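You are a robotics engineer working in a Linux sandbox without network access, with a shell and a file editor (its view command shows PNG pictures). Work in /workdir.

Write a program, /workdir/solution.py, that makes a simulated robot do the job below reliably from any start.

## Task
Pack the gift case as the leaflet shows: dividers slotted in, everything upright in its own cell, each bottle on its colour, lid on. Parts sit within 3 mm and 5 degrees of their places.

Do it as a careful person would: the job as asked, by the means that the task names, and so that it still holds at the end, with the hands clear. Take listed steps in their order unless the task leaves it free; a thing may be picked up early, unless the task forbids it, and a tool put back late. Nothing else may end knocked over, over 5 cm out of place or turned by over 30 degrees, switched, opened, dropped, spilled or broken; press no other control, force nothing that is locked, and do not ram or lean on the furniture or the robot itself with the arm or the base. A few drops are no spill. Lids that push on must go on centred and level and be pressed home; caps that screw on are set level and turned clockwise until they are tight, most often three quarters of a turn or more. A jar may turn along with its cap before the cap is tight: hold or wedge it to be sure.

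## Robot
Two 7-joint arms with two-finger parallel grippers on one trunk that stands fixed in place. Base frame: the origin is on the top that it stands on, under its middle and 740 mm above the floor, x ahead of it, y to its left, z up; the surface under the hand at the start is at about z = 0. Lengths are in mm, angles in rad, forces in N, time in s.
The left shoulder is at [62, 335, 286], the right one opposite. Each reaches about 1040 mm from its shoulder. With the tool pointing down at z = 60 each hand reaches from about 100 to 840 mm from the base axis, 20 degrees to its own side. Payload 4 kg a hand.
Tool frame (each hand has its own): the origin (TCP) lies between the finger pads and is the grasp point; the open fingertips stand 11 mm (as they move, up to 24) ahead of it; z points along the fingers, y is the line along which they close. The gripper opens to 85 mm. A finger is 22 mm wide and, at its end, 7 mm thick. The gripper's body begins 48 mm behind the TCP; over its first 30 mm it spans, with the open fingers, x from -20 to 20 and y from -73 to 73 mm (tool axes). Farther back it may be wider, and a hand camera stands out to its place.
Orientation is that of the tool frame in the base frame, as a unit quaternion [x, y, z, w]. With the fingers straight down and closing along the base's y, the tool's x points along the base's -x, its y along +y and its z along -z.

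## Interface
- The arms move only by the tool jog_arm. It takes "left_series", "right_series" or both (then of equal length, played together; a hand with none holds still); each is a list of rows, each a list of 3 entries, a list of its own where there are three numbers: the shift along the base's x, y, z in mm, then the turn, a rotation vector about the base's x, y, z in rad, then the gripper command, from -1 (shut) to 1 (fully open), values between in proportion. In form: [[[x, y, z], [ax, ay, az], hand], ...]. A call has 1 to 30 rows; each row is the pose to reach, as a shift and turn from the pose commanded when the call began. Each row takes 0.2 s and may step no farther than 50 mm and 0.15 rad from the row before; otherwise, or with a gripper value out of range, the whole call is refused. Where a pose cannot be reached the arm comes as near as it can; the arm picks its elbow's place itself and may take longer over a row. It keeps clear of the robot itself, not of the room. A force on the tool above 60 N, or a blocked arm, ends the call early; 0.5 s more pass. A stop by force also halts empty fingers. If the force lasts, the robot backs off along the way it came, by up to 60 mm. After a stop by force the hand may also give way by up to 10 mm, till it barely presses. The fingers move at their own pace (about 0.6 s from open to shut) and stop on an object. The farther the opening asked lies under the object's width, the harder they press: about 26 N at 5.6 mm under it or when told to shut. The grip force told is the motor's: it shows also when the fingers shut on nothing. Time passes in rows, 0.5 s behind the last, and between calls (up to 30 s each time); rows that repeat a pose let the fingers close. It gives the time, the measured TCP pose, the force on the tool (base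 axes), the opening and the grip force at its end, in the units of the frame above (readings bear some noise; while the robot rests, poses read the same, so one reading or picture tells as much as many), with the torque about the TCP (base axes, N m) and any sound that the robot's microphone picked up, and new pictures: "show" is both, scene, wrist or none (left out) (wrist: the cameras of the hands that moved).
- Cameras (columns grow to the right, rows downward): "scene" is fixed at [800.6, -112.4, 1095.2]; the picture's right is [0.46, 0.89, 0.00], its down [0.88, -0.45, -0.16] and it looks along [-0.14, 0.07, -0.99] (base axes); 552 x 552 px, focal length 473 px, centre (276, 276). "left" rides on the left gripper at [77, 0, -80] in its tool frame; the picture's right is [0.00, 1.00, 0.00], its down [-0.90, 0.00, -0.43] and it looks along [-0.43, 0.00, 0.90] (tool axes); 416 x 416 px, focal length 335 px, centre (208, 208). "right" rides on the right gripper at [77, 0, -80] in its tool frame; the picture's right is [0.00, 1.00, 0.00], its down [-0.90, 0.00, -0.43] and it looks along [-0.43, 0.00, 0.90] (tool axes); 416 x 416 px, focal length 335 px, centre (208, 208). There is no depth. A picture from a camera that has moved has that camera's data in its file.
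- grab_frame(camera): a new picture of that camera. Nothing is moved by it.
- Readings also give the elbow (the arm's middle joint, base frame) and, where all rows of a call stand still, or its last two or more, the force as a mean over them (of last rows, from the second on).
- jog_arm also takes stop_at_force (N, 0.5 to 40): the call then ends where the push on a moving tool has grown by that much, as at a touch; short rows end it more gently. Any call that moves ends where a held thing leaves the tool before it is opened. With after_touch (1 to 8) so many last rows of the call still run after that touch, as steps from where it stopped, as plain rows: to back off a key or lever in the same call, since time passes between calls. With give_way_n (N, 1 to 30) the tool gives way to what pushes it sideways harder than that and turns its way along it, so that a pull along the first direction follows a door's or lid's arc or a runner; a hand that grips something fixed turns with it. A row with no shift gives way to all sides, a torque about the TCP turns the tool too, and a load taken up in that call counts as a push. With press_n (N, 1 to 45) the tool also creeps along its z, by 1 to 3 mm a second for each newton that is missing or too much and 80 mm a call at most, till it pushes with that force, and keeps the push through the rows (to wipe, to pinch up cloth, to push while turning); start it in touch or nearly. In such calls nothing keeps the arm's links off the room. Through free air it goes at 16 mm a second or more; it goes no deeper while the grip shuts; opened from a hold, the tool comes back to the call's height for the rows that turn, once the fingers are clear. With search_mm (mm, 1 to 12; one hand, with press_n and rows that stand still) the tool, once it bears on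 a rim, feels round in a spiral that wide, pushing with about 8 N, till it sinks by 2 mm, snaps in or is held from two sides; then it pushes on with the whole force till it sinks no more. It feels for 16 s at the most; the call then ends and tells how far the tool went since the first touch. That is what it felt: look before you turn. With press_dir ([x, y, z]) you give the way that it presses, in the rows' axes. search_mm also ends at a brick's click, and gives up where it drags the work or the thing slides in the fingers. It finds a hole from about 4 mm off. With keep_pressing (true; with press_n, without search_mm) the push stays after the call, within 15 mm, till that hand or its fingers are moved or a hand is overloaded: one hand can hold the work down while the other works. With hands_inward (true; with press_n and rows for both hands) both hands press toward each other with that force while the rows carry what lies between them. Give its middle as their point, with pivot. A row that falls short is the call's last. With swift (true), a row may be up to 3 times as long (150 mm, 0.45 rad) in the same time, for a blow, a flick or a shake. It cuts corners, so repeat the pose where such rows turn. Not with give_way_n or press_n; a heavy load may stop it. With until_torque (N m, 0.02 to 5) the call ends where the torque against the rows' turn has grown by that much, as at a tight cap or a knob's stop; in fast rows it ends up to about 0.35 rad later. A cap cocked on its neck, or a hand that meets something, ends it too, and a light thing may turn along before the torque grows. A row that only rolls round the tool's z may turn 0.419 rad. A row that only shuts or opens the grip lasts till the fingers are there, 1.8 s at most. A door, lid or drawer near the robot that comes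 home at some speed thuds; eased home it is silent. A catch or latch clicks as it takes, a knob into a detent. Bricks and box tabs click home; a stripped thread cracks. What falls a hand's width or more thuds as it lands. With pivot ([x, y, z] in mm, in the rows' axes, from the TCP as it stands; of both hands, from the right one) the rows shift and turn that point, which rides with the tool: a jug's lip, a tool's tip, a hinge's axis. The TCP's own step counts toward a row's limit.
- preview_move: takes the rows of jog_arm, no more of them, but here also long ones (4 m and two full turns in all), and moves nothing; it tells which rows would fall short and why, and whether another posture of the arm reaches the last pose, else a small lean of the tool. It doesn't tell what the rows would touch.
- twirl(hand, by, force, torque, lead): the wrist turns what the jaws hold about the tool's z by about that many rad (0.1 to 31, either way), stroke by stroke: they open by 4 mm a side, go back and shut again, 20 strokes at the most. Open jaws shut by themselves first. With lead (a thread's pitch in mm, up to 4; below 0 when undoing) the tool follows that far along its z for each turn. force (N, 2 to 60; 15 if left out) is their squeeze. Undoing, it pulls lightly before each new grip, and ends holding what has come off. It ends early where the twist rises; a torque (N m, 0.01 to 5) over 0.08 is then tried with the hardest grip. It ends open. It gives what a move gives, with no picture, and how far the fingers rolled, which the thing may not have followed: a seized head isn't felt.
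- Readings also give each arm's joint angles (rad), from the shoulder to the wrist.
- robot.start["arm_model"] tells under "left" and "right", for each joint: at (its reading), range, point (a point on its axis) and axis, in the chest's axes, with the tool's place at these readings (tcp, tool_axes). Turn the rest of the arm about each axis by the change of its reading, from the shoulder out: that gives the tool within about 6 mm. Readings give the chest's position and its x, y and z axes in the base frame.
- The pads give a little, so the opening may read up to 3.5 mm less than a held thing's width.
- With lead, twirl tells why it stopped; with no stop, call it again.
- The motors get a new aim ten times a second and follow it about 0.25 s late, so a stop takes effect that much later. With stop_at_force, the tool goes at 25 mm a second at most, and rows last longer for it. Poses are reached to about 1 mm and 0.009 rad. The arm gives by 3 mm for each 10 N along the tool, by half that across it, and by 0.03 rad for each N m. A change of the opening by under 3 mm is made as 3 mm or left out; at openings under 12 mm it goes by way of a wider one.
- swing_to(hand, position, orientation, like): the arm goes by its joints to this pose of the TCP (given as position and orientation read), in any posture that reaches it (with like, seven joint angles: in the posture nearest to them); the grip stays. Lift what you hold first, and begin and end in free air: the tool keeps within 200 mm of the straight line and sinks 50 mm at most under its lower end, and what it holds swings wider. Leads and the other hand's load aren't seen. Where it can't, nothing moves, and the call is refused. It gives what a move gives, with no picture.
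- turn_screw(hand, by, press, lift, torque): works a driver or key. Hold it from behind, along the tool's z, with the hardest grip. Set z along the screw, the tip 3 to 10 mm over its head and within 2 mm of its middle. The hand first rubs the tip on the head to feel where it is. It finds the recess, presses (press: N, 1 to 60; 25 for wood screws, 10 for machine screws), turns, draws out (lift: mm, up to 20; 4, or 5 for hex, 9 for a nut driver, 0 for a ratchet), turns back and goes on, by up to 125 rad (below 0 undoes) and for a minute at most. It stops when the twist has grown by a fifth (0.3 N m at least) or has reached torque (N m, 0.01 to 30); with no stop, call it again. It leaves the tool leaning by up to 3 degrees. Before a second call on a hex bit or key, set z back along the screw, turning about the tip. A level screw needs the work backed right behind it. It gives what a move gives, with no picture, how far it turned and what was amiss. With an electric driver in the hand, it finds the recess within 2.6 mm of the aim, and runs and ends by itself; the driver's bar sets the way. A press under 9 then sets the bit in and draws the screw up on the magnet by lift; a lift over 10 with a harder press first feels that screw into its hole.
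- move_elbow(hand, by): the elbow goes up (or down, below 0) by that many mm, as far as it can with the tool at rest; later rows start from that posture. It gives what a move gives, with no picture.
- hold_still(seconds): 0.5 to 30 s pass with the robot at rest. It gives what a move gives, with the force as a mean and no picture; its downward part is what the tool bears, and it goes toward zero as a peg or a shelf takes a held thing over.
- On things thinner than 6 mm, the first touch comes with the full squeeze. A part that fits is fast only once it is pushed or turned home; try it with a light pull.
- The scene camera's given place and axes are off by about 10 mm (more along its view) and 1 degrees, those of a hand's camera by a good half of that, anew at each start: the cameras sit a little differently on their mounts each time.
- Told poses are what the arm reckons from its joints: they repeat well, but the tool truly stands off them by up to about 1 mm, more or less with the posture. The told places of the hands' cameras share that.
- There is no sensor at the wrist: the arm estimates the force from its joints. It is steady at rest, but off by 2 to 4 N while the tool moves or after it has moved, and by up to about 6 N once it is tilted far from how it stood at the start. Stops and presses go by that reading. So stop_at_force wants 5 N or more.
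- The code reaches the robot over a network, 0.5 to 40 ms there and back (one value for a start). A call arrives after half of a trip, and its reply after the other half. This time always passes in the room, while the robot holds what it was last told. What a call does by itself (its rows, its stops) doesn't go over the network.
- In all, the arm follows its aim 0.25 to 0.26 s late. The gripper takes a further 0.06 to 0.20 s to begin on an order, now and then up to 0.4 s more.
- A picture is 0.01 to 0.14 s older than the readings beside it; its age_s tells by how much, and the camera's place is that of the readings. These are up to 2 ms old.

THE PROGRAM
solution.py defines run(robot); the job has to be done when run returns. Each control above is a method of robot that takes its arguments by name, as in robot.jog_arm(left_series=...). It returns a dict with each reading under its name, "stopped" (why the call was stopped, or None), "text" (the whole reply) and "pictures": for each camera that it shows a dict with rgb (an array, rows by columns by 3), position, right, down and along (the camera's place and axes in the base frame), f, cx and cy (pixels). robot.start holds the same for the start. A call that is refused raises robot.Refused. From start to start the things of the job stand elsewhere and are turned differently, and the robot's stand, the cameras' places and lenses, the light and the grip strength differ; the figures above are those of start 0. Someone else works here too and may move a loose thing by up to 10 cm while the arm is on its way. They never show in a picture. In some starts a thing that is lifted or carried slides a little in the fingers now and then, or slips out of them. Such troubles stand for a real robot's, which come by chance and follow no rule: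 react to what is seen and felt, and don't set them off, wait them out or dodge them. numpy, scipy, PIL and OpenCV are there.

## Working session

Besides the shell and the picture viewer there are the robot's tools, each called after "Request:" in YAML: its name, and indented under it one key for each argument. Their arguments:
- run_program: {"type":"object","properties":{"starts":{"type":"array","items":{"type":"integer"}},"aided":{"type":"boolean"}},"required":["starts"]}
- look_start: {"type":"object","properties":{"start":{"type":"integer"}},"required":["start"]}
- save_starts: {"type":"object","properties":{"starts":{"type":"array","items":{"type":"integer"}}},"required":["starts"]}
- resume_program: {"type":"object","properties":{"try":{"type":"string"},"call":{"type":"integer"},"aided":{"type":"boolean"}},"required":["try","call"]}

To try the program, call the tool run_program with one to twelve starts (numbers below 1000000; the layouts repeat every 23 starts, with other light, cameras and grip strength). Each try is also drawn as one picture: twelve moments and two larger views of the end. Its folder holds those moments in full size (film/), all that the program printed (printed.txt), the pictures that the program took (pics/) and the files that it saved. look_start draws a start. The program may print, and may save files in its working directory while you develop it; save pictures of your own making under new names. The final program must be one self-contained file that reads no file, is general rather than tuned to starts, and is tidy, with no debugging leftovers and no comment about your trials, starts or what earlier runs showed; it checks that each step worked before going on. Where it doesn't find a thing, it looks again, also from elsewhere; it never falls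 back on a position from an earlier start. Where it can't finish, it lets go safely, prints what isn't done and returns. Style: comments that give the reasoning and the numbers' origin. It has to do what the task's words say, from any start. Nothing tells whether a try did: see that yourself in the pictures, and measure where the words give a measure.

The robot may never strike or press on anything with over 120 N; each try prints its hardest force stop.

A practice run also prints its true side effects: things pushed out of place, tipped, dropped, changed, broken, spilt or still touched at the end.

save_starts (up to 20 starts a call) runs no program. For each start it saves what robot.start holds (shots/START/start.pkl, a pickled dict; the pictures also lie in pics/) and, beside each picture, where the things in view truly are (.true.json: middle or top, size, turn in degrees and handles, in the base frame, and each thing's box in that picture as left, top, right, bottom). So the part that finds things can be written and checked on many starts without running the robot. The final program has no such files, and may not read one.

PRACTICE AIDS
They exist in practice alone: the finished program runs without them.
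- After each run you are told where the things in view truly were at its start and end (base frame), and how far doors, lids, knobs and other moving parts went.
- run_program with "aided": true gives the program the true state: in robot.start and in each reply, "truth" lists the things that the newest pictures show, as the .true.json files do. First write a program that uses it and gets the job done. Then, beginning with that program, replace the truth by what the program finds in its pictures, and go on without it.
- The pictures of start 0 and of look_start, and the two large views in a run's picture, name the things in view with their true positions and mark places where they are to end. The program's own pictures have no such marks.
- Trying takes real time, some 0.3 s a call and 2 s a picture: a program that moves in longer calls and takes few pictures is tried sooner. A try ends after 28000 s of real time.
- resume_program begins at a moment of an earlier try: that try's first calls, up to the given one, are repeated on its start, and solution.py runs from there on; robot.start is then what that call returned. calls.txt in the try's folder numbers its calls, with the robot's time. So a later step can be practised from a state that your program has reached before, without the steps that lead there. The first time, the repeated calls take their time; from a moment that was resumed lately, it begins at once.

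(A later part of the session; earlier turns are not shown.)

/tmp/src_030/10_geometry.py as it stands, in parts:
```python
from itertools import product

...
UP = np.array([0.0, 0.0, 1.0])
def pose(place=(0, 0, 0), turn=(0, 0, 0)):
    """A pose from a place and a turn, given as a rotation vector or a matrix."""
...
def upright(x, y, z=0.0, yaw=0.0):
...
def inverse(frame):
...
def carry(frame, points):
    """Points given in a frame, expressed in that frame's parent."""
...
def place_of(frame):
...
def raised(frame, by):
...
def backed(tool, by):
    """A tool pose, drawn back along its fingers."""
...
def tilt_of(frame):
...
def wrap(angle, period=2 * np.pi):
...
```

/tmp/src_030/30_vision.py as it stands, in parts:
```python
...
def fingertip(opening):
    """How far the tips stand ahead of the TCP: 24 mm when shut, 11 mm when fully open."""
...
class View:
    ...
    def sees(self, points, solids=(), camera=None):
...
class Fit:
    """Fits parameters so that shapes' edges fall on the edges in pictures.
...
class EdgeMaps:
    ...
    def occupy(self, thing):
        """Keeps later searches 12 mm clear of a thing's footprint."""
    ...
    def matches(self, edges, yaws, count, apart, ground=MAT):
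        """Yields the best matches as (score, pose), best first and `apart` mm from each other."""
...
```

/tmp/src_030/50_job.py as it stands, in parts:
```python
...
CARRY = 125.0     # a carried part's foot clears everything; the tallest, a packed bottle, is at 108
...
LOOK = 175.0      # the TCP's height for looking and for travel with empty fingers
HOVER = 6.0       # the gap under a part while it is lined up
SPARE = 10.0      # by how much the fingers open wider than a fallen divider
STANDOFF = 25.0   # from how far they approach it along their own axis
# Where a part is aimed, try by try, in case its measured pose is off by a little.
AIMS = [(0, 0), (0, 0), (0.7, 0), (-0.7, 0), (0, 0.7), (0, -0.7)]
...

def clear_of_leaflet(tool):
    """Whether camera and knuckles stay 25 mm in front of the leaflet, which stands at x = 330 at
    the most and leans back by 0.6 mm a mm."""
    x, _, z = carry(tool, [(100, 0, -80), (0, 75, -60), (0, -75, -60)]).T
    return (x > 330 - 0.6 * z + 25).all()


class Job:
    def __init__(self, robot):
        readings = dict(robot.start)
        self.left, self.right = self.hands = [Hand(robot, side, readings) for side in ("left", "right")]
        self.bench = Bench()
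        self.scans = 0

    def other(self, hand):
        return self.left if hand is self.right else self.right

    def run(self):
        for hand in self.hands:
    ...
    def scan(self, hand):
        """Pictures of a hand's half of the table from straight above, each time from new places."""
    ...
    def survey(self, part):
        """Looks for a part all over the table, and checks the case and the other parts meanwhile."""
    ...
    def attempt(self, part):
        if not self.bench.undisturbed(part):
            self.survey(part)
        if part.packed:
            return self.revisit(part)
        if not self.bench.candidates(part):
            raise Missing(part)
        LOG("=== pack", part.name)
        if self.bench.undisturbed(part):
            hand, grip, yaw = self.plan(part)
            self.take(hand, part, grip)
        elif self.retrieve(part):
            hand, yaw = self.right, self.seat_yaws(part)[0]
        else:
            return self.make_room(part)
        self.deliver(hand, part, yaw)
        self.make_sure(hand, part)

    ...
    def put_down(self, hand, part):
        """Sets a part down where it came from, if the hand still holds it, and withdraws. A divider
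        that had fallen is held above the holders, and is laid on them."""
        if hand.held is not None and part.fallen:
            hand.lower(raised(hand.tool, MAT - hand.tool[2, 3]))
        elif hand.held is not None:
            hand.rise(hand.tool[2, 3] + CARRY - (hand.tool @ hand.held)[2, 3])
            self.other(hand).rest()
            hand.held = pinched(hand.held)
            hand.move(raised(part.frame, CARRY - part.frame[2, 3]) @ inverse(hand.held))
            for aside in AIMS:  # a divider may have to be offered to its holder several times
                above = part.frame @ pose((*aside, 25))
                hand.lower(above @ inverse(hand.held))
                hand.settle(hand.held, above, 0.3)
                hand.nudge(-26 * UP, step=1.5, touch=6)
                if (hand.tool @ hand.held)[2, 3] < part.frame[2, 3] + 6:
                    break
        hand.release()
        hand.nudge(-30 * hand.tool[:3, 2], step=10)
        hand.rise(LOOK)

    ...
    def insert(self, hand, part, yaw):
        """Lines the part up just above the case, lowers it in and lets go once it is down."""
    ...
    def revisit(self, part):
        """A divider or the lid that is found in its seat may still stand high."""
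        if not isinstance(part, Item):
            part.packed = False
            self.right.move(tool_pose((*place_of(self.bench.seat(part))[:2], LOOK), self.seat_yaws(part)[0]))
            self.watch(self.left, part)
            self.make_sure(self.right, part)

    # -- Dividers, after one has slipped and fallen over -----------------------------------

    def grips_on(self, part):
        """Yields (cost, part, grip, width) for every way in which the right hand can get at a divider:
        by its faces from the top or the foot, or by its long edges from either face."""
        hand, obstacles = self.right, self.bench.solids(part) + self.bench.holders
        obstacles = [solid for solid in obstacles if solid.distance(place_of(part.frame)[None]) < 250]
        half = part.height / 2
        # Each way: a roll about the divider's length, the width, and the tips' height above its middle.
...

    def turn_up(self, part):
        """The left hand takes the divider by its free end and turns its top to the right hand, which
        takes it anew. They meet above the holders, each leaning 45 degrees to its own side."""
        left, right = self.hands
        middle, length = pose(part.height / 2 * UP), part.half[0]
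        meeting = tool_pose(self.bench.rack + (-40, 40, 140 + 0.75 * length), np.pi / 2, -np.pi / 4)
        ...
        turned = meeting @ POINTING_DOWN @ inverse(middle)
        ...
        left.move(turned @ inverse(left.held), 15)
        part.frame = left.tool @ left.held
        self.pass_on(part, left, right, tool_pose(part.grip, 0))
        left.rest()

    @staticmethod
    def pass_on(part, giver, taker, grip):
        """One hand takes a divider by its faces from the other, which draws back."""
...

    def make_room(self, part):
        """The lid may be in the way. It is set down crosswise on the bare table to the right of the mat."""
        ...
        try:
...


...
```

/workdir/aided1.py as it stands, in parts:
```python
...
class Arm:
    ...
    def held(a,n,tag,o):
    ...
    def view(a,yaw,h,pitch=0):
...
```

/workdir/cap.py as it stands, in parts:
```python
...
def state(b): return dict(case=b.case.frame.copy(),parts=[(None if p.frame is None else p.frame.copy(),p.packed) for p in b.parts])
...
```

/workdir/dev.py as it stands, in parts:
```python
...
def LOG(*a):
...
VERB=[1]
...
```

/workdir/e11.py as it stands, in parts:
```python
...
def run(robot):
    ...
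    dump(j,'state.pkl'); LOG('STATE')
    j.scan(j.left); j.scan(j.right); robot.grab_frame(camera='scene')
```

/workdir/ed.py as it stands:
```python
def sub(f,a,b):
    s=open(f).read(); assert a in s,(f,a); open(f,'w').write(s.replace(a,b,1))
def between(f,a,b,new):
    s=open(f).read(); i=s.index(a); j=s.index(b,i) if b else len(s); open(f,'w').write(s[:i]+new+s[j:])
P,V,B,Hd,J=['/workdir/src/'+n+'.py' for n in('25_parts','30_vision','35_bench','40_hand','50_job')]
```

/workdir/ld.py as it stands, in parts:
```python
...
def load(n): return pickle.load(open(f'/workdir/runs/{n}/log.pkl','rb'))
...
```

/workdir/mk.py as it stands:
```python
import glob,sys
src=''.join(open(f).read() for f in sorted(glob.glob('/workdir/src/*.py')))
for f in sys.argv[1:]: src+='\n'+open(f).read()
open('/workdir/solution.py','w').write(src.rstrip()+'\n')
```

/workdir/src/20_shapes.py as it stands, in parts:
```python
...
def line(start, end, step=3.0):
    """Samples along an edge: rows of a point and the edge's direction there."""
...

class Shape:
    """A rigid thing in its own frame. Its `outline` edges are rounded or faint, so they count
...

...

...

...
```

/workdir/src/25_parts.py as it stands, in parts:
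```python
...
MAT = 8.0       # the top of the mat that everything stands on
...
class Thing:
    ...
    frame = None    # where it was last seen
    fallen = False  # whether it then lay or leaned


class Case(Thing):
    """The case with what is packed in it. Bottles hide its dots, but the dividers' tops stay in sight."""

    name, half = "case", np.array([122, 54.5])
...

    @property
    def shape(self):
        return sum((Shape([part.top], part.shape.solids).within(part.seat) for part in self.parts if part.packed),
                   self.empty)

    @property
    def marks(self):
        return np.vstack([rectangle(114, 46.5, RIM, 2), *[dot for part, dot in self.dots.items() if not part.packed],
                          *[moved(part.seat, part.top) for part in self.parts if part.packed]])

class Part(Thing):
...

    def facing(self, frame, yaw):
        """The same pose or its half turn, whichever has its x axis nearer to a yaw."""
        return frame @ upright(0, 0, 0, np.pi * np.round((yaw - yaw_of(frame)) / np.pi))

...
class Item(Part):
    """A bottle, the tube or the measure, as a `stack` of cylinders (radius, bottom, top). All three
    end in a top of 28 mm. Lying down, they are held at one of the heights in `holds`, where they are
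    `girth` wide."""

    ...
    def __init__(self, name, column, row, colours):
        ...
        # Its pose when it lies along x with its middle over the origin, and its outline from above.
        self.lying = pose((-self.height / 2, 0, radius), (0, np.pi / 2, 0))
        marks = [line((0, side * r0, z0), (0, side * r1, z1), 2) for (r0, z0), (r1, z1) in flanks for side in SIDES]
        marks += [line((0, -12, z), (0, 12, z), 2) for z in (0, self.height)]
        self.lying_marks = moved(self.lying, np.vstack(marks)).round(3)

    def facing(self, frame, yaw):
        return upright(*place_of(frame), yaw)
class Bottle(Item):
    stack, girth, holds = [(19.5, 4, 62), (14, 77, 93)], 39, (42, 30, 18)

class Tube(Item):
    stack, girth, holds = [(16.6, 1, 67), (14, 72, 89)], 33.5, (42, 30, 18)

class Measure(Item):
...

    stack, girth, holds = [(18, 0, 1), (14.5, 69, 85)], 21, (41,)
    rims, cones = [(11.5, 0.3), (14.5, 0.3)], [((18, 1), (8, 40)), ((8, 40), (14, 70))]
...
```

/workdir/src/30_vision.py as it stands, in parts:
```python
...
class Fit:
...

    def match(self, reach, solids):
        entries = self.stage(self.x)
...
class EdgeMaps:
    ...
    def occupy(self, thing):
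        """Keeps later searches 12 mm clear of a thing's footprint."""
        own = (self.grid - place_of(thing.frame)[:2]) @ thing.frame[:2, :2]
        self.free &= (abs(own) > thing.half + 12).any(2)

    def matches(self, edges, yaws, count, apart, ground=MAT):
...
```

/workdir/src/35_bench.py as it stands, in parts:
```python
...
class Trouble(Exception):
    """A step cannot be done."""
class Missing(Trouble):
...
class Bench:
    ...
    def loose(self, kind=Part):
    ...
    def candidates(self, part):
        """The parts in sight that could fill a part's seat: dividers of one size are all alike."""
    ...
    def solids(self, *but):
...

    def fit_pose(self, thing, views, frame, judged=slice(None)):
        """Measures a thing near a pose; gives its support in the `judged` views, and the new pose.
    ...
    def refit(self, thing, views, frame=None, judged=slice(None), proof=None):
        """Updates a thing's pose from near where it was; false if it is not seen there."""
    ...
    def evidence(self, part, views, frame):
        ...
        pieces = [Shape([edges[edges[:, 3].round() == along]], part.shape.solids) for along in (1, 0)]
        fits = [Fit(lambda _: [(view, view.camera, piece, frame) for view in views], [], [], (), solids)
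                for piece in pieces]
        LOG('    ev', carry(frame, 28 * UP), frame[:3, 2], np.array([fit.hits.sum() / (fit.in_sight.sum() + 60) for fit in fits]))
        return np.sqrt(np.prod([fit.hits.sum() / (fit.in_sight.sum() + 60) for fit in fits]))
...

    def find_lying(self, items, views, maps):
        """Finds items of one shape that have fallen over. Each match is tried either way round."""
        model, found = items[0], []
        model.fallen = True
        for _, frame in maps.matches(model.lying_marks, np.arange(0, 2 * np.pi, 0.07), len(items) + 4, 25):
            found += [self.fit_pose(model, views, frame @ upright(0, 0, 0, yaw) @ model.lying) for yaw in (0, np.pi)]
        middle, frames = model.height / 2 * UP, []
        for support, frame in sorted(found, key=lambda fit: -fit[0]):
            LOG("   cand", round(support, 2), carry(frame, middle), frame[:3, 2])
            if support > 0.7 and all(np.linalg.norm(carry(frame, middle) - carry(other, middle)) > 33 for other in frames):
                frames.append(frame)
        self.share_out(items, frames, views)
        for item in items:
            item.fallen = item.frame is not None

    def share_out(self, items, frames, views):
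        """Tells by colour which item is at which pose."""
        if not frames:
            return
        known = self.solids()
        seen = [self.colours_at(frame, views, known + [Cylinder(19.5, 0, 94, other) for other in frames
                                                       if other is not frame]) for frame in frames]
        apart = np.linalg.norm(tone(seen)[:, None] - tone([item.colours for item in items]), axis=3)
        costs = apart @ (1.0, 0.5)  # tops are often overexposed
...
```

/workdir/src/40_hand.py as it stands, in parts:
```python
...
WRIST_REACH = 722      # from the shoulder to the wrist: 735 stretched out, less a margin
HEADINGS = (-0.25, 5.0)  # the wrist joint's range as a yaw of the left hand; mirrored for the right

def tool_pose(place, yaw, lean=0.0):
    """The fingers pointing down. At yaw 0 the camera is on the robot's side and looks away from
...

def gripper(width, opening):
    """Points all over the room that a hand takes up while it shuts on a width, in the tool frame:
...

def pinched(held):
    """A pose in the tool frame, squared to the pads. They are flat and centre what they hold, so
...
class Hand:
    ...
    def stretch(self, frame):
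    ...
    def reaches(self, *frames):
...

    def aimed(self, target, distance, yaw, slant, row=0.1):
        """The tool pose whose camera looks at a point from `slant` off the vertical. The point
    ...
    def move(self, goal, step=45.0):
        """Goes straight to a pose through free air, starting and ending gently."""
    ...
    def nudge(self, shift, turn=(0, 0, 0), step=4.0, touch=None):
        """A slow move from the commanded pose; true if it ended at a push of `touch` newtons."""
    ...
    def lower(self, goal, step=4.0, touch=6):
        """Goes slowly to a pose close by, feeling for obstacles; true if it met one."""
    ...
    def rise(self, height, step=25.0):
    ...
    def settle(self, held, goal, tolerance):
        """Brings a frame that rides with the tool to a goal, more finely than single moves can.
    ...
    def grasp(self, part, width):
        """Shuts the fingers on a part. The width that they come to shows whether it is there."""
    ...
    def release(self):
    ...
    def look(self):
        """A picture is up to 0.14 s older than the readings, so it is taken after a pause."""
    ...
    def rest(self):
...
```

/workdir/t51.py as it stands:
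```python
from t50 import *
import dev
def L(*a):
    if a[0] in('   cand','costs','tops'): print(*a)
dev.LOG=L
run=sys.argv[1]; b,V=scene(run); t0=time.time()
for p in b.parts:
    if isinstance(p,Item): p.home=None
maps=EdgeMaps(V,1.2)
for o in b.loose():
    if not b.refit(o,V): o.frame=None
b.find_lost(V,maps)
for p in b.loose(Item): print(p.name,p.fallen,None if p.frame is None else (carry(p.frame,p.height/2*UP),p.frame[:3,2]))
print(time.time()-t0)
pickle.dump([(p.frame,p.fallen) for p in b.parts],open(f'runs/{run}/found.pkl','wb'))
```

```bash
cd /workdir && python - <<'EOF'
from ed import *
sub(V,'''        own = (self.grid - place_of(thing.frame)[:2]) @ thing.frame[:2, :2]
        self.free &= (abs(own) > thing.half + 12).any(2)
''','''        frame, half = thing.footprint
        self.free &= (abs((self.grid - place_of(frame)[:2]) @ frame[:2, :2]) > half + 12).any(2)
''')
sub(P,'''    fallen = False  # whether it then lay or leaned
''','''    fallen = False  # whether it then lay or leaned

    @property
    def footprint(self):
        return self.frame, self.half
''')
sub(P,'''    def facing(self, frame, yaw):
        return upright(*place_of(frame), yaw)
''','''    @property
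    def footprint(self):
        if self.fallen:
            return self.frame @ inverse(self.lying), np.array([self.height / 2, self.half[0]])
        return super().footprint

    def facing(self, frame, yaw):
        return upright(*place_of(frame), yaw)
''')
between(B,'    def find_lying(','    def share_out','''    def find_lying(self, items, views, maps):
        """Finds items of one shape that have fallen over. Gleams can draw a match aside by some mm,
        so each is tried at the places round it that fit best, and either way round."""
        model, found = items[0], []
        model.fallen, shape, solids = True, model.fallen_shape, self.solids(model)
        for _, match in maps.matches(model.lying_marks, np.arange(0, 2 * np.pi, 0.07), len(items) + 2, 25):
            starts = [match @ upright(x, y, 0, yaw) @ model.lying
                      for x, y, yaw in product((-9, -3, 3, 9), (-3, 0, 3), (-0.1, 0, 0.1, np.pi))]
            near = [view for view in views if view.sees(place_of(match)[None])[0]]
            starts.sort(key=lambda frame: -Fit.as_it_is(shape, frame, near, solids).support())
            found += [self.fit_pose(model, near, frame) for frame in starts[:4]]
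        middle, frames = model.height / 2 * UP, []
        for support, frame in sorted(found, key=lambda fit: -fit[0]):
            LOG("   cand", round(support, 2), carry(frame, middle), frame[:3, 2])
            if support > 0.7 and all(np.linalg.norm(carry(frame, middle) - carry(other, middle)) > 33 for other in frames):
                frames.append(frame)
        self.share_out(items, frames, views)
        for item in items:
            item.fallen = item.frame is not None
            if item.fallen:
                maps.occupy(item)

''')
sub(B,'''        fits = [Fit(lambda _: [(view, view.camera, piece, frame) for view in views], [], [], (), solids)
                for piece in pieces]
''','''        fits = [Fit.as_it_is(piece, frame, views, solids) for piece in pieces]
''')
sub(V,'''    def match(self, reach, solids):''','''    @classmethod
    def as_it_is(cls, shape, frame, views, solids):
        """Only judges a pose."""
        return cls(lambda _: [(view, view.camera, shape, frame) for view in views], [], [], (), solids)

    def match(self, reach, solids):''')
EOF
(python t51.py 033_start1 > /tmp/a1 2>&1 &  python t51.py 033_start3 > /tmp/a3 2>&1; wait;python t51.py 033_start8 > /tmp/a8 2>&1 &  python t51.py 033_start17 > /tmp/a17 2>&1; wait); cat /tmp/a1 /tmp/a3 /tmp/a8 /tmp/a17 | grep -v "cand 0.[0-5]\|False (" | sed 's/array//g'
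```

```text
tops [0.21 0.21 0.21 0.21 0.2 ]
   cand 0.88 [532.49 280.63  26.81] [-0.13  0.99 -0.01]
   cand 0.87 [648.91 115.96  27.2 ] [-0.97 -0.25 -0.02]
   cand 0.87 [532.5  280.61  26.86] [-0.13  0.99 -0.01]
   cand 0.87 [648.91 115.96  27.2 ] [-0.97 -0.25 -0.02]
   cand 0.85 [489.93 349.79  27.97] [ 0.03  1.   -0.02]
   cand 0.81 [490.01 353.18  27.43] [ 0.03  1.   -0.03]
   cand 0.8 [489.99 352.68  27.66] [ 0.03  1.   -0.04]
   cand 0.72 [531.94 284.87  27.09] [-0.13  0.99 -0.02]
   cand 0.63 [532.75 279.27  26.78] [ 0.14 -0.99  0.06]
   cand 0.62 [489.7  341.89  28.9 ] [0.04 1.   0.04]
   cand 0.61 [650.46 116.44  26.72] [0.97 0.23 0.1 ]
costs [0.5  0.43 0.47] margin 0.91
   cand 0.98 [597.94 420.48  24.41] [ 0.01  1.   -0.  ]
   cand 0.98 [597.94 420.47  24.43] [ 0.01  1.   -0.  ]
   cand 0.98 [597.94 420.47  24.41] [ 0.01  1.   -0.  ]
   cand 0.83 [597.88 419.25  24.33] [-0.02 -1.    0.05]
   cand 0.6 [700.81  20.05  49.37] [-0.05  0.98  0.19]
costs [0.45] margin 9
   cand 0.9 [617.81 338.16  23.91] [ 0.59  0.81 -0.04]
   cand 0.6 [615.19 340.03  23.88] [ 0.5   0.86 -0.04]
costs [0.36] margin 9
measure True (([617.81, 338.16,  23.91]), ([ 0.59,  0.81, -0.04]))
recipe tube True (([597.94, 420.48,  24.41]), ([ 0.01,  1.  , -0.  ]))
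orange bottle True (([648.91, 115.96,  27.2 ]), ([-0.97, -0.25, -0.02]))
red bottle True (([532.49, 280.63,  26.81]), ([-0.13,  0.99, -0.01]))
cream bottle True (([489.93, 349.79,  27.97]), ([ 0.03,  1.  , -0.02]))
45.0252788066864
tops [0.22 0.21 0.2  0.19]
   cand 0.77 [494.07 182.82  37.38] [-0.16 -0.97  0.17]
   cand 0.76 [418.36   3.21  27.  ] [0.69 0.72 0.01]
   cand 0.76 [418.07   3.15  26.86] [ 0.69  0.73 -0.  ]
   cand 0.76 [418.36   3.17  27.02] [0.69 0.72 0.01]
   cand 0.76 [494.19 182.88  36.37] [-0.16 -0.98  0.15]
   cand 0.74 [494.53 182.8   34.17] [-0.15 -0.98  0.1 ]
   cand 0.7 [495.34 182.78  32.3 ] [-0.13 -0.99  0.07]
costs [0.73 0.48] margin 1.59
   cand 0.96 [616.95 419.32  24.84] [-0.17  0.98 -0.01]
   cand 0.96 [616.95 419.33  24.85] [-0.17  0.98 -0.01]
   cand 0.96 [616.95 419.33  24.84] [-0.17  0.98 -0.01]
   cand 0.96 [616.95 419.32  24.84] [-0.17  0.98 -0.01]
   cand 0.62 [715.52  70.26  12.93] [ 0.02  1.   -0.04]
   cand 0.62 [715.59  81.97  12.8 ] [ 0.02  1.   -0.05]
costs [0.44] margin 9
measure False None
recipe tube True (([616.95, 419.32,  24.84]), ([-0.17,  0.98, -0.01]))
blue bottle True (([418.36,   3.21,  27.  ]), ([0.69, 0.72, 0.01]))
brown bottle True (([494.07, 182.82,  37.38]), ([-0.16, -0.97,  0.17]))
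44.922383546829224
tops [0.24 0.22 0.2  0.2  0.2 ]
   cand 0.9 [662.52 -16.43  28.22] [-0.63 -0.78 -0.03]
   cand 0.9 [662.47 -16.46  28.25] [-0.63 -0.78 -0.02]
   cand 0.9 [662.46 -16.46  28.25] [-0.63 -0.78 -0.02]
   cand 0.83 [597.6  201.23  27.42] [-0.54 -0.84 -0.  ]
   cand 0.82 [597.65 201.22  27.2 ] [-0.54 -0.84  0.  ]
   cand 0.82 [597.67 201.43  27.48] [-0.54 -0.84 -0.  ]
   cand 0.8 [463.45 418.03  27.79] [ 0.03  1.   -0.02]
   cand 0.79 [463.44 418.03  27.88] [ 0.03  1.   -0.02]
   cand 0.71 [463.59 422.13  27.72] [ 0.03  1.   -0.02]
   cand 0.65 [462.46 385.59  27.6 ] [-0.03 -1.   -0.03]
   cand 0.64 [672.97  -3.56  28.46] [-0.63 -0.78 -0.02]
   cand 0.64 [672.96  -3.57  28.45] [-0.63 -0.78 -0.02]
   cand 0.64 [462.48 385.6   27.61] [-0.03 -1.   -0.03]
   cand 0.62 [463.47 416.23  26.61] [-0.02 -1.    0.09]
costs [0.33 0.3  0.38] margin 0.42
   cand 0.63 [714.57 140.89  16.  ] [ 0.04  1.   -0.08]
   cand 0.63 [713.8  114.9   17.85] [ 0.02  1.   -0.05]
   cand 0.62 [714.42 147.    16.38] [ 0.02  1.   -0.05]
   cand 0.62 [713.52 105.13  18.58] [ 0.01  1.   -0.04]
   cand 0.62 [713.63  99.71  18.29] [ 0.01  1.   -0.03]
   cand 0.61 [714.36 133.01  16.5 ] [ 0.04  1.   -0.09]
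   cand 0.6 [713.51  87.32  18.62] [ 0.01  1.   -0.03]
   cand 0.6 [714.58 151.49  15.99] [ 0.02  1.   -0.04]
   cand 0.6 [712.97  81.28  20.23] [-0.  1.  0.]
   cand 0.65 [581.81 345.17  29.21] [0.8  0.59 0.06]
   cand 0.61 [581.24 345.88  29.66] [-0.79 -0.61 -0.03]
measure False None
recipe tube False None
yellow bottle True (([463.45, 418.03,  27.79]), ([ 0.03,  1.  , -0.02]))
orange bottle True (([662.52, -16.43,  28.22]), ([-0.63, -0.78, -0.03]))
blue bottle True (([597.6 , 201.23,  27.42]), ([-0.54, -0.84, -0.  ]))
45.53825664520264
tops [0.28 0.24 0.22 0.21]
   cand 0.85 [397.41 214.05  28.41] [ 0.09 -1.   -0.03]
   cand 0.84 [397.41 214.05  28.42] [ 0.09 -1.   -0.03]
   cand 0.84 [397.41 214.05  28.42] [ 0.09 -1.   -0.03]
   cand 0.84 [667.64 294.98  28.45] [-0.    1.   -0.03]
   cand 0.84 [667.74 295.09  28.04] [-0.01  1.   -0.02]
   cand 0.83 [667.6  294.96  28.55] [-0.    1.   -0.03]
   cand 0.71 [397.91 209.55  28.55] [ 0.09 -1.   -0.01]
   cand 0.7 [667.01 299.54  30.45] [-0.03  1.    0.05]
   cand 0.69 [394.19 245.47  26.42] [-0.11  0.99 -0.06]
   cand 0.68 [394.16 245.38  26.26] [-0.11  0.99 -0.06]
   cand 0.6 [395.45 234.68  28.75] [-0.1   1.    0.01]
costs [0.52 0.44] margin 1.26
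   cand 0.94 [572.48 337.71  25.12] [-0.3   0.95 -0.02]
   cand 0.94 [572.48 337.71  25.14] [-0.3   0.95 -0.02]
   cand 0.77 [572.86 336.51  24.99] [ 0.3  -0.95  0.06]
   cand 0.72 [577.99 320.    26.46] [ 0.3  -0.95  0.08]
   cand 0.64 [713.3   64.5   20.28] [ 0.01  1.   -0.01]
   cand 0.62 [713.57  81.9   19.65] [ 0.03  1.   -0.06]
   cand 0.61 [713.31  73.01  20.27] [ 0.01  1.   -0.03]
costs [0.69] margin 9
measure False None
recipe tube True (([572.48, 337.71,  25.12]), ([-0.3 ,  0.95, -0.02]))
yellow bottle True (([397.41, 214.05,  28.41]), ([ 0.09, -1.  , -0.03]))
cream bottle True (([667.64, 294.98,  28.45]), ([-0.  ,  1.  , -0.03]))
44.76941800117493
```

```bash
cd /workdir && python - <<'EOF'
from ed import *
sub(P,'''        marks += [line((0, -12, z), (0, 12, z), 2) for z in (0, self.height)]
''','''        marks += [line((0, -12, z), (0, 12, z), 2) for z in (0, self.height)]
        marks += [line((0, side * radius - 1, z), (0, side * radius + 1, z))  # as for the dividers
                  for side in SIDES for beyond in range(6, 30, 4) for z in (-beyond, self.height + beyond)]
''')
sub(B,'''            starts = [match @ upright(x, y, 0, yaw) @ model.lying
                      for x, y, yaw in product((-9, -3, 3, 9), (-3, 0, 3), (-0.1, 0, 0.1, np.pi))]
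''','''            starts = [match @ upright(x, y, 0, yaw + flip) @ model.lying
                      for x, y, yaw, flip in product((-4, 0, 4), range(-9, 10, 3), (-0.1, 0, 0.1), (0, np.pi))]
''')
sub(B,"for frame in starts[:4]]","for frame in starts[:5]]")
sub(P,"        self.lying = pose((-self.height / 2, 0, radius), (0, np.pi / 2, 0))","        self.lying = pose((-self.height / 2, 0, self.prone), (0, np.pi / 2, 0))")
sub(P,"    stack, girth, holds = [(19.5, 4, 62), (14, 77, 93)], 39, (42, 30, 18)","    stack, prone, girth, holds = [(19.5, 4, 62), (14, 77, 93)], 19.5, 39, (42, 30, 18)")
sub(P,"    stack, girth, holds = [(16.6, 1, 67), (14, 72, 89)], 33.5, (42, 30, 18)","    stack, prone, girth, holds = [(16.6, 1, 67), (14, 72, 89)], 17, 33.5, (42, 30, 18)")
sub(P,"    stack, girth, holds = [(18, 0, 1), (14.5, 69, 85)], 21, (41,)","    stack, prone, girth, holds = [(18, 0, 1), (14.5, 69, 85)], 16, 21, (41,)")
sub(P,'''    end in a top of 28 mm. Lying down, they are held at one of the heights in `holds`, where they are
    `girth` wide."""''','''    end in a top of 28 mm. Lying down, their axis is `prone` above the mat, and they are taken at one
    of the `holds` along it, where they are `girth` wide."""''')
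EOF
(python t51.py 033_start1 > /tmp/a1 2>&1 &  python t51.py 033_start3 > /tmp/a3 2>&1; wait;python t51.py 033_start8 > /tmp/a8 2>&1 &  python t51.py 033_start17 > /tmp/a17 2>&1; wait); cat /tmp/a1 /tmp/a3 /tmp/a8 /tmp/a17 | grep -v "cand 0.[0-5]\|False (" | sed 's/array//g' | awk '{k=$2" "substr($3,1,4)} k!=p{print} {p=k}'
```

```text
tops [0.21 0.21 0.21 0.21 0.2 ]
   cand 0.88 [532.49 280.64  26.8 ] [-0.13  0.99 -0.  ]
   cand 0.87 [532.49 280.63  26.83] [-0.13  0.99 -0.01]
   cand 0.87 [648.9  115.96  27.21] [-0.97 -0.25 -0.01]
   cand 0.86 [489.93 349.71  27.99] [ 0.03  1.   -0.02]
   cand 0.8 [490.01 353.22  27.41] [ 0.03  1.   -0.03]
   cand 0.72 [531.93 284.9   27.11] [-0.13  0.99 -0.02]
   cand 0.66 [532.8 279.2  26.5] [ 0.16 -0.99  0.06]
   cand 0.61 [619.29 108.44  24.11] [-0.97 -0.24 -0.09]
   cand 0.6 [650.2  116.34  26.82] [0.97 0.23 0.09]
costs [0.5  0.43 0.47] margin 0.91
   cand 0.98 [597.94 420.47  24.42] [ 0.01  1.   -0.  ]
   cand 0.84 [597.87 419.28  24.35] [-0.02 -1.    0.05]
   cand 0.8 [598.07 419.37  24.63] [ 0.   -1.    0.05]
   cand 0.7 [597.96 415.77  24.1 ] [ 0.01  1.   -0.01]
   cand 0.6 [713.35  16.78  18.8 ] [ 0.02 -1.   -0.05]
costs [0.45] margin 9
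   cand 0.91 [617.79 338.18  23.93] [ 0.59  0.81 -0.04]
   cand 0.89 [617.82 338.19  23.92] [ 0.59  0.81 -0.04]
   cand 0.69 [617.52 337.61  23.59] [-0.59 -0.8   0.07]
costs [0.36] margin 9
measure True (([617.79, 338.18,  23.93]), ([ 0.59,  0.81, -0.04]))
recipe tube True (([597.94, 420.47,  24.42]), ([ 0.01,  1.  , -0.  ]))
orange bottle True (([648.9 , 115.96,  27.21]), ([-0.97, -0.25, -0.01]))
68.26142287254333
tops [0.22 0.21 0.2  0.19]
   cand 0.77 [418.37   3.19  27.05] [0.69 0.72 0.01]
   cand 0.76 [418.34   3.21  26.95] [0.69 0.72 0.01]
   cand 0.75 [494.25 182.92  35.92] [-0.16 -0.98  0.14]
   cand 0.74 [418.43   2.97  26.47] [0.7  0.71 0.01]
costs [0.48 0.75] margin 1.58
   cand 0.96 [616.95 419.32  24.85] [-0.17  0.98 -0.01]
   cand 0.82 [617.14 418.21  24.99] [ 0.17 -0.98  0.05]
   cand 0.81 [617.2  418.22  25.01] [ 0.17 -0.98  0.05]
   cand 0.73 [617.54 418.31  25.02] [ 0.22 -0.97  0.05]
   cand 0.71 [712.91 215.3   20.13] [-0.   -1.    0.01]
   cand 0.68 [713.08 216.59  19.62] [ 0.01  1.   -0.03]
   cand 0.66 [712.97 211.71  19.92] [-0. -1.  0.]
   cand 0.65 [713.14 213.59  19.46] [ 0.01  1.   -0.03]
costs [0.45] margin 9
   cand 0.81 [485.99 348.14  23.99] [ 0.67  0.74 -0.05]
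   cand 0.8 [485.88 348.07  24.27] [ 0.67  0.74 -0.04]
   cand 0.61 [484.37 347.87  22.6 ] [-0.64 -0.77  0.09]
   cand 0.6 [484.44 347.78  22.63] [-0.64 -0.76  0.09]
costs [0.44] margin 9
measure True (([485.99, 348.14,  23.99]), ([ 0.67,  0.74, -0.05]))
recipe tube True (([616.95, 419.32,  24.85]), ([-0.17,  0.98, -0.01]))
blue bottle True (([418.37,   3.19,  27.05]), ([0.69, 0.72, 0.01]))
60.23647665977478
tops [0.24 0.22 0.2  0.2  0.2 ]
   cand 0.91 [662.45 -16.47  28.22] [-0.63 -0.78 -0.02]
   cand 0.9 [662.44 -16.46  28.25] [-0.63 -0.78 -0.02]
   cand 0.89 [662.49 -16.47  28.2 ] [-0.63 -0.78 -0.02]
   cand 0.83 [597.65 201.24  27.25] [-0.54 -0.84 -0.  ]
   cand 0.82 [597.72 201.31  27.12] [-0.54 -0.84 -0.01]
   cand 0.79 [463.44 418.07  27.8 ] [ 0.03  1.   -0.02]
   cand 0.71 [463.59 422.21  27.91] [ 0.03  1.   -0.02]
   cand 0.64 [462.48 385.6   27.6 ] [-0.03 -1.   -0.03]
   cand 0.64 [598.32 202.55  27.24] [0.54 0.84 0.08]
   cand 0.62 [463.47 416.21  26.55] [-0.02 -0.99  0.1 ]
costs [0.34 0.3  0.39] margin 0.42
   cand 0.92 [530.76 434.12  24.96] [ 0.03 -1.   -0.  ]
   cand 0.8 [530.68 435.16  25.32] [-0.03  1.    0.04]
   cand 0.79 [530.69 435.18  25.29] [-0.04  1.    0.04]
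costs [0.37] margin 9
   cand 0.84 [587.8  339.54  23.93] [-0.77 -0.64 -0.06]
   cand 0.68 [588.46 340.08  23.74] [0.77 0.63 0.06]
   cand 0.62 [585.36 342.66  24.58] [-0.68 -0.73 -0.07]
costs [0.39] margin 9
measure True (([587.8 , 339.54,  23.93]), ([-0.77, -0.64, -0.06]))
recipe tube True (([530.76, 434.12,  24.96]), ([ 0.03, -1.  , -0.  ]))
yellow bottle True (([463.44, 418.07,  27.8 ]), ([ 0.03,  1.  , -0.02]))
66.74826741218567
tops [0.28 0.24 0.22 0.21]
   cand 0.85 [397.37 213.99  28.21] [ 0.09 -1.   -0.02]
   cand 0.84 [397.4  214.05  28.42] [ 0.09 -1.   -0.03]
   cand 0.84 [667.63 294.98  28.48] [-0.    1.   -0.03]
   cand 0.71 [667.49 298.36  28.88] [-0.02  1.    0.05]
   cand 0.7 [394.19 245.57  26.7 ] [-0.11  0.99 -0.05]
   cand 0.68 [670.27 295.27  28.56] [-0.07  1.   -0.03]
   cand 0.68 [394.17 245.38  26.24] [-0.11  0.99 -0.06]
   cand 0.63 [673.63 293.95  27.68] [ 0.   -1.    0.04]
   cand 0.63 [575.04 335.85  25.06] [-0.33  0.94 -0.05]
   cand 0.63 [574.99 335.88  25.13] [-0.33  0.94 -0.04]
   cand 0.63 [575.04 335.94  24.83] [-0.33  0.94 -0.04]
   cand 0.62 [571.54 334.96  24.93] [-0.26  0.96 -0.04]
   cand 0.6 [395.91 230.79  28.52] [ 0.1  -0.99 -0.03]
costs [0.51 0.44] margin 1.27
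   cand 0.94 [572.48 337.69  25.07] [-0.3   0.95 -0.02]
   cand 0.78 [572.86 336.51  25.  ] [ 0.3  -0.95  0.06]
   cand 0.74 [572.87 336.51  25.75] [ 0.3  -0.95  0.01]
   cand 0.69 [713.63  99.69  19.61] [ 0.02  1.   -0.03]
   cand 0.66 [713.42 104.32  20.25] [ 0.01  1.   -0.01]
   cand 0.65 [713.43  98.32  20.25] [ 0.01 -1.   -0.03]
   cand 0.63 [700.88 -76.57  49.95] [-0.05 -0.98  0.18]
   cand 0.61 [713.54 -88.74  19.6 ] [ 0.01 -1.   -0.01]
costs [0.7] margin 9
   cand 0.8 [601.94 231.92  24.17] [-0.51 -0.86 -0.04]
   cand 0.63 [602.53 232.43  23.41] [0.5  0.86 0.09]
   cand 0.6 [602.82 232.27  23.  ] [0.49 0.87 0.09]
costs [0.39] margin 9
measure True (([601.94, 231.92,  24.17]), ([-0.51, -0.86, -0.04]))
recipe tube True (([572.48, 337.69,  25.07]), ([-0.3 ,  0.95, -0.02]))
yellow bottle True (([397.37, 213.99,  28.21]), ([ 0.09, -1.  , -0.02]))
67.850102186203
```

```bash
cd /workdir && cat > /tmp/p2.py <<'EOF'
import sys; sys.path.insert(0,'/workdir')
from ed import *
G='/workdir/src/10_geometry.py'
sub(G,'from itertools import product','from functools import lru_cache\nfrom itertools import product')
sub(B,'        self.share_out(items, frames, views)\n        for item in items:\n            item.fallen','        self.share_out(items, frames[:len(items)], views)\n        for item in items:\n            item.fallen')
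sub(B,'''    def fit_pose(''','''    def obstacles(self, part):
        return self.solids(part) + self.holders

    def fit_pose(''')
sub(Hd,'def gripper(width, opening):','@lru_cache\ndef gripper(width, opening):')
sub(Hd,'''HEADINGS = (-0.25, 5.0)''','''STANDOFF = 25.0        # from how far the fingers approach a fallen part along their own axis
HEADINGS = (-0.25, 5.0)''')
between(J,'STANDOFF = 25.0','# Where a part is aimed','''STROKE = 15.0     # how far an item is rolled at a time; its top then passes under the 22 mm fingertips
''')
sub(J,"# by how much the fingers open wider than a fallen divider","# by how much the fingers open wider than a fallen part")
s=open(J).read(); i=s.index('def clear_of_leaflet'); j=s.index('class Job:'); leaf=s[i:j]; open(J,'w').write(s[:i]+s[j:])
sub(Hd,'def pinched(held):',leaf+'def pinched(held):')
sub(Hd,'''    def aimed(self''','''    def room(self, tool, points, obstacles):
        """How near the hand's points come to any obstacle on the way down to a pose; below 0 also
        where it cannot get there, leans by over 1 rad, or does more than brush the mat."""
        above = backed(tool, STANDOFF)
        if (tilt_of(tool) < np.pi - 1 or carry(tool, points)[:, 2].min() < MAT - 2.5 or not clear_of_leaflet(tool)
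                or not self.reaches(tool, above, raised(above, 125))):
            return -1.0
        path = np.vstack([carry(frame, points) for frame in (tool, above, raised(above, 25))])
        return clearance(path, [solid for solid in obstacles if solid.distance(place_of(tool)[None]) < 200])

    def aimed(self''')
sub('/workdir/src/20_shapes.py','class Shape:','''def clearance(points, solids):
    return min([solid.distance(np.asarray(points)) for solid in solids], default=np.inf)


class Shape:''')
sub(J,'''        LOG("=== pack", part.name)
''','''        LOG("=== pack", part.name)
        if isinstance(part, Item) and part.fallen:
            self.stand_up(part)
''')
sub(J,'''        """Sets a part down where it came from, if the hand still holds it, and withdraws. A divider
        that had fallen is held above the holders, and is laid on them."""''','''        """Sets a part down at its pose, if the hand still holds it, and withdraws. One that had
        fallen is laid on whatever is under it."""''')
between(J,'    # -- Dividers, after one','    def turn_up','''    # -- Parts that have slipped and fallen over -------------------------------------------

    def descend(self, hand, part, grip):
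        """Brings the fingers to a fallen part. An item may have rolled, so it is looked at once more."""
        above = backed(part.frame @ grip, STANDOFF)
        hand.move(raised(above, max(LOOK - above[2, 3], 0)))
        if isinstance(part, Item) and not self.bench.refit(part, [hand.look()]):
            raise Missing(part)
        above = backed(part.frame @ grip, STANDOFF)
        hand.lower(above)
        hand.settle(np.eye(4), above, 0.7)
        hand.lower(part.frame @ grip, step=2.0)

    def pick_up(self, hand, part, grip, width):
        hand.opening = width + SPARE
        self.descend(hand, part, grip)
        hand.grasp(part, width)
        hand.rise(hand.tool[2, 3] + CARRY - MAT)

    @staticmethod
    def pass_on(part, giver, taker, grip):
        """One hand takes a part from the other, which draws back."""
        part.frame = giver.tool @ giver.held
        goal = part.frame @ grip
        taker.opening = part.width + 2 * SPARE
        taker.move(backed(goal, 35), 25)
        if taker.lower(goal):
            raise Missing(part)
        taker.grasp(part, part.width)
        giver.release()
        giver.move(backed(giver.tool, 60), 15)

    def stand_up(self, item):
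        """One hand takes a lying item by its body and turns its top to the other, which stands it
        on the mat. They meet above that spot, each leaning 45 degrees to its own side."""
        for _ in range(6):
            options = list(self.holds_on(item, item.frame))
            if options:
                break
            self.roll_aside(item)
        else:
            raise Trouble(f"there is no way at the {item.name}")
        _, giver, spin, grip = min(options, key=lambda option: option[0])
        LOG("grip", _, len(options), giver.side, spin, place_of(grip), place_of(item.frame))
        taker = self.other(giver)
        taker.rest()
        item.frame = item.frame @ upright(0, 0, 0, spin)
        self.pick_up(giver, item, grip, item.girth)
        by_top = tool_pose(item.grip, np.pi)  # with the camera away from the giver
        spot = self.free_spot(taker, item, by_top)
        giver.move(spot @ pose((CARRY + 30) * UP, (0, np.pi / 4, 0)) @ inverse(giver.held), 25)
        self.pass_on(item, giver, taker, by_top)
        item.fallen, item.frame = False, spot
        self.put_down(taker, item)

    def holds_on(self, item, frame):
        """Yields (cost, hand, spin, grip) for every way in which a hand can get at an item that lies
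        at a pose. The spin about the item's axis leans the hand away from what stands beside it."""
        obstacles, points = self.bench.obstacles(item), gripper(item.girth, item.girth + SPARE)
        for hand, spin, hold, depth, yaw in product(self.hands, (0, -0.2, 0.2, -0.4, 0.4), item.holds, (12, 7), (0, np.pi)):
            grip = item.from_above((hold, 0, fingertip(item.girth) - depth), yaw)
            tool = frame @ upright(0, 0, 0, spin) @ grip
            room = hand.room(tool, points, obstacles)
            if room > 1.5:
                yield hand.stretch(tool) / 100 + 6 * abs(spin) - min(room, 6) - depth / 3 - hold / 10, hand, spin, grip

    def roll_aside(self, item):
        """Rolls an item under the shut fingertips toward the nearest place where it can be taken."""
        obstacles = self.bench.obstacles(item)
        for distance, side in product(STROKE * np.arange(1, 6), SIDES):
            path = [(0, side * y, z) for y in np.arange(10, distance + 1, 5) for z in item.holds]
            if (clearance(carry(item.frame, path), obstacles) > item.half[0]
                    and any(self.holds_on(item, item.frame @ pose((0, side * distance, 0))))):
                break
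        else:
            raise Trouble(f"there is no way at the {item.name}")
        # The fingertips go twice as far as the item, so they begin behind its top.
        grips = [item.from_above((hold, -side * STROKE / 2, item.girth / 2 + 3 + fingertip(0)), yaw)
                 for hold in item.holds for yaw in (-np.pi / 2, np.pi / 2)]
        room, hand, grip = max(((min(hand.room(item.frame @ grip, gripper(0, 0), obstacles), 6), hand, grip)
                                for hand in self.hands for grip in grips), key=lambda option: option[0])
        LOG("grip roll", distance, side, room, hand.side, place_of(item.frame))
        if room < 1:
            raise Trouble(f"there is no way at the {item.name}")
        self.other(hand).rest()
        hand.opening = 0
        self.descend(hand, item, grip)
        hand.nudge(-8 * UP, step=0.7, touch=5)
        hand.nudge(2 * side * STROKE * item.frame[:3, 1] * (1, 1, 0), step=2)
        hand.nudge(5 * UP, step=1)
        hand.opening = item.opening
        hand.rise(LOOK)
        if not self.bench.refit(item, [hand.look()], item.frame @ pose((0, side * STROKE, 0))):
            raise Missing(item)

    def free_spot(self, hand, item, grip):
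        """A pose with room round it, within the hand's reach and 60 mm or more from the mat's edges."""
        x, y, _ = self.bench.rack
        spots = [upright(x + ahead, y + aside, MAT, hand.sign * np.pi / 2)
                 for ahead in range(-190, 21, 15) for aside in range(130, 600, 15)]
        spots = [spot for spot in spots if hand.reaches(raised(spot, CARRY + 30) @ grip)]
        obstacles = self.bench.obstacles(item)
        return max(spots, key=lambda spot: min(clearance(carry(spot, [10 * UP, 90 * UP]), obstacles), 60)
                   - abs(spot[0, 3] - x + 85) / 10)

    def grips_on(self, divider):
        """Yields (cost, divider, grip, width) for every way in which the right hand can get at it:
        by its faces from the top or the foot, or by its long edges from either face."""
        obstacles, half = self.bench.obstacles(divider), divider.height / 2
        # Each way: a roll about the divider's length, the width, and the tips' height above its middle.
        ways = [(roll, divider.width, half - depth) for roll in (0, np.pi) for depth in (divider.depth, 12, 8)]
        ways += [(side * np.pi / 2 + skew, divider.height, divider.width / 2 - half * abs(skew) - depth)
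                 for side in SIDES for skew in (0, -0.13, 0.13, -0.26, 0.26) for depth in (2.5, 4.5, 9)]
        # The end across from the camera stays free for the other hand.
        places = np.arange(46 - divider.half[0], divider.half[0] - 9, 4.5)
        for (roll, width, tips), yaw, along in product(ways, (0, np.pi), places):
            grip = (pose(half * UP, (roll, 0, 0)) @ upright(0, 0, 0, yaw)
                    @ tool_pose((-along, 0, tips + fingertip(width)), 0))
            tool = divider.frame @ grip
            room = self.right.room(tool, gripper(width, width + SPARE), obstacles)
            if room > 1.5:
                tilt, skew = np.pi - tilt_of(tool), abs(wrap(roll, np.pi / 2))
                cost = tips / 4 - min(room, 6) + 3 * tilt + 6 * skew + abs(along) / 15 - 12 * (roll == 0)
                yield cost, divider, grip, width

    def retrieve(self, part):
        """Takes the divider that is easiest to get at, which frees the others, and leaves it in the
        right hand as if it came from its holder; false if there is no way at any."""
        hand = self.right
        options = [option for other in self.bench.candidates(part) for option in self.grips_on(other)]
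        if not options:
            return False
        _, other, grip, width = min(options, key=lambda option: option[0])
        part.frame, part.home, other.frame, other.home = other.frame, other.home, part.frame, part.home
        other.fallen, part.fallen = part.fallen, True
        LOG("grip", _, len(options), width, place_of(grip), np.degrees(np.pi - tilt_of(part.frame @ grip)), place_of(part.frame))
        self.pick_up(hand, part, grip, width)
        if hand.held[0, 0] > 0:  # its x axis is to point away from the camera, as after any grip
            hand.held = hand.held @ upright(0, 0, 0, np.pi)
        if grip[2, 2] > -0.9 or abs(grip[0, 3]) > 5:  # not held by the middle of its top
            self.turn_up(part)
        part.fallen, part.frame = False, part.facing(part.home, -np.pi / 2)
        return True

''')
s=open(J).read(); i=s.rindex('    @staticmethod\n    def pass_on'); j=s.index('    def make_room'); s=s[:i]+s[j:]
s=s.replace("        part.frame = left.tool @ left.held\n","")
s=s.replace("item.from_above((hold, 0, fingertip(item.girth) - depth), yaw)","BESIDE @ tool_pose((hold, 0, fingertip(item.girth) - depth), yaw)")
s=s.replace("item.from_above((hold, -side * STROKE / 2, item.girth / 2 + 3 + fingertip(0)), yaw)","BESIDE @ tool_pose((hold, -side * STROKE / 2, item.girth / 2 + 3 + fingertip(0)), yaw)")
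s=s.replace("\n\n\nclass Job:","\nBESIDE = pose(turn=(0, -np.pi / 2, 0))  # a frame at a lying item's foot: x toward its top, z up\n\n\nclass Job:")
open(J,'w').write(s)
EOF
python /tmp/p2.py; sed -n 1,22p src/50_job.py; cat > e12.py <<'EOF'

def restore(robot,run):
    j=Job(robot); b=j.bench; st=_pk.load(open(f'/workdir/runs/{run}/state.pkl','rb'))
    for h,(m,o,op) in zip(j.hands,st['hands']): h.mount,h.offset,h.opening=m,o,op
    b.case.frame=st['case']
    for p,(f,h,k) in zip(b.parts,st['parts']): p.frame,p.home,p.packed=f,None if isinstance(p,Item) else h,k
    return j,b
EOF
cat > t54.py <<'EOF'
from t50 import *
VERB.clear()
class Rb:
    start={}
for run in('033_start1','033_start3','033_start8','033_start17'):
    j=Job(Rb); b=j.bench; st=pickle.load(open(f'runs/{run}/state.pkl','rb')); b.case.frame=st['case']
    for p,(f,fa),(_,h,_) in zip(b.parts,pickle.load(open(f'runs/{run}/found.pkl','rb')),st['parts']): p.frame,p.fallen,p.home=f,fa,h
    for p in b.loose(Item):
        if p.fallen:
            t=time.time(); o=list(j.holds_on(p,p.frame)); m=min(o,key=lambda x:x[0]) if o else None
            print(run,p.name,len(o),m and (round(m[0],1),m[1].side,m[2],place_of(m[3]),place_of(j.free_spot(j.other(m[1]),p,tool_pose(p.grip,np.pi)))),round(time.time()-t,1))
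EOF
python t54.py | sed 's/np.float64//g;s/array//g'
```

```text
# ------------------------------------------------------------------------------------------
# The job
# ------------------------------------------------------------------------------------------

CARRY = 125.0     # a carried part's foot clears everything; the tallest, a packed bottle, is at 108
CLEAR = 120.0     # and so do empty fingertips
LOOK = 175.0      # the TCP's height for looking and for travel with empty fingers
HOVER = 6.0       # the gap under a part while it is lined up
SPARE = 10.0      # by how much the fingers open wider than a fallen part
STROKE = 15.0     # how far an item is rolled at a time; its top then passes under the 22 mm fingertips
# Where a part is aimed, try by try, in case its measured pose is off by a little.
AIMS = [(0, 0), (0, 0), (0.7, 0), (-0.7, 0), (0, 0.7), (0, -0.7)]
OBSERVER = np.radians(50)  # the bearing from the case to the watching camera, and its slant
BESIDE = pose(turn=(0, -np.pi / 2, 0))  # a frame at a lying item's foot: x toward its top, z up


class Job:
    def __init__(self, robot):
        readings = dict(robot.start)
        self.left, self.right = self.hands = [Hand(robot, side, readings) for side in ("left", "right")]
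033_start1 measure 5 ((-8.5), 'left', 0, ([-11.21,   0.  ,  41.  ]), ([639.9 , -95.25,   8.  ])) 0.5
033_start1 recipe tube 34 ((-8.8), 'left', 0, ([-9.98,  0.  , 42.  ]), ([639.9 , -95.25,   8.  ])) 0.9
033_start1 orange bottle 42 ((-7.9), 'left', 0, ([-9.26,  0.  , 42.  ]), ([639.9 , -95.25,   8.  ])) 0.9
033_start1 red bottle 52 ((-9.4), 'left', 0, ([-9.26,  0.  , 42.  ]), ([639.9 , -95.25,   8.  ])) 1.7
033_start1 cream bottle 16 ((-9.9), 'left', 0, ([-9.26,  0.  , 42.  ]), ([639.9 , -95.25,   8.  ])) 1.1
033_start3 measure 7 ((-8.1), 'left', 0.2, ([-11.21,   0.  ,  41.  ]), ([640.12, -95.04,   8.  ])) 0.5
033_start3 recipe tube 12 ((-5.0), 'left', 0.2, ([-14.98,   0.  ,  42.  ]), ([640.12, -95.04,   8.  ])) 0.8
033_start3 blue bottle 66 ((-9.3), 'right', 0, ([-9.26,  0.  , 42.  ]), ([535.12, 294.96,   8.  ])) 1.7
033_start3 brown bottle 76 ((-9.6), 'left', 0, ([-9.26,  0.  , 42.  ]), ([445.12, 204.96,   8.  ])) 2.0
033_start8 measure 0 None 0.3
033_start8 recipe tube 10 ((-7.0), 'left', 0, ([-9.98,  0.  , 18.  ]), ([445.17, 205.22,   8.  ])) 0.9
033_start8 yellow bottle 38 ((-9.9), 'left', 0, ([-9.26,  0.  , 42.  ]), ([430.17, 190.22,   8.  ])) 0.9
033_start8 orange bottle 33 ((-7.4), 'right', 0, ([-9.26,  0.  , 42.  ]), ([505.17, 205.22,   8.  ])) 1.0
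033_start8 blue bottle 15 ((-8.8), 'left', 0, ([-9.26,  0.  , 42.  ]), ([430.17, 190.22,   8.  ])) 1.3
033_start17 measure 9 ((-8.0), 'left', 0.2, ([-11.21,   0.  ,  41.  ]), ([550.16, 103.83,   8.  ])) 0.7
033_start17 recipe tube 22 ((-9.1), 'left', 0, ([-9.98,  0.  , 42.  ]), ([550.16, 103.83,   8.  ])) 0.7
033_start17 yellow bottle 68 ((-10.6), 'left', 0, ([-9.26,  0.  , 42.  ]), ([550.16, 103.83,   8.  ])) 1.4
033_start17 cream bottle 17 ((-8.1), 'left', 0, ([-9.26,  0.  , 42.  ]), ([550.16, 103.83,   8.  ])) 1.0
```

```bash
cd /workdir
python - <<'EOF'
s=open('e11.py').read()
s=s.replace("""    j.scan(j.left); j.scan(j.right); robot.grab_frame(camera='scene')
""","""    for p in b.loose(Item): p.home=None
    fresh=False
    for p in items:
        for _ in range(3):
            try:
                if not fresh: j.survey(p); fresh=True
                LOG('=== stand',p.name,p.fallen,p.frame is None)
                if p.fallen: j.stand_up(p)
                break
            except Trouble as t:
                print(p.name,t); fresh=False
                for hand in sorted(j.hands, key=lambda hand: hand.held is not None): j.put_down(hand, p)
                p.frame=None
    for h in j.hands: h.rest()
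    for p in items: print(p.name,p.fallen,None if p.frame is None else place_of(p.frame))
    robot.grab_frame(camera='scene')
""")
open('e13.py','w').write(s)
EOF
python mk.py e13.py devwrap.py
```

```text
(no output)
```

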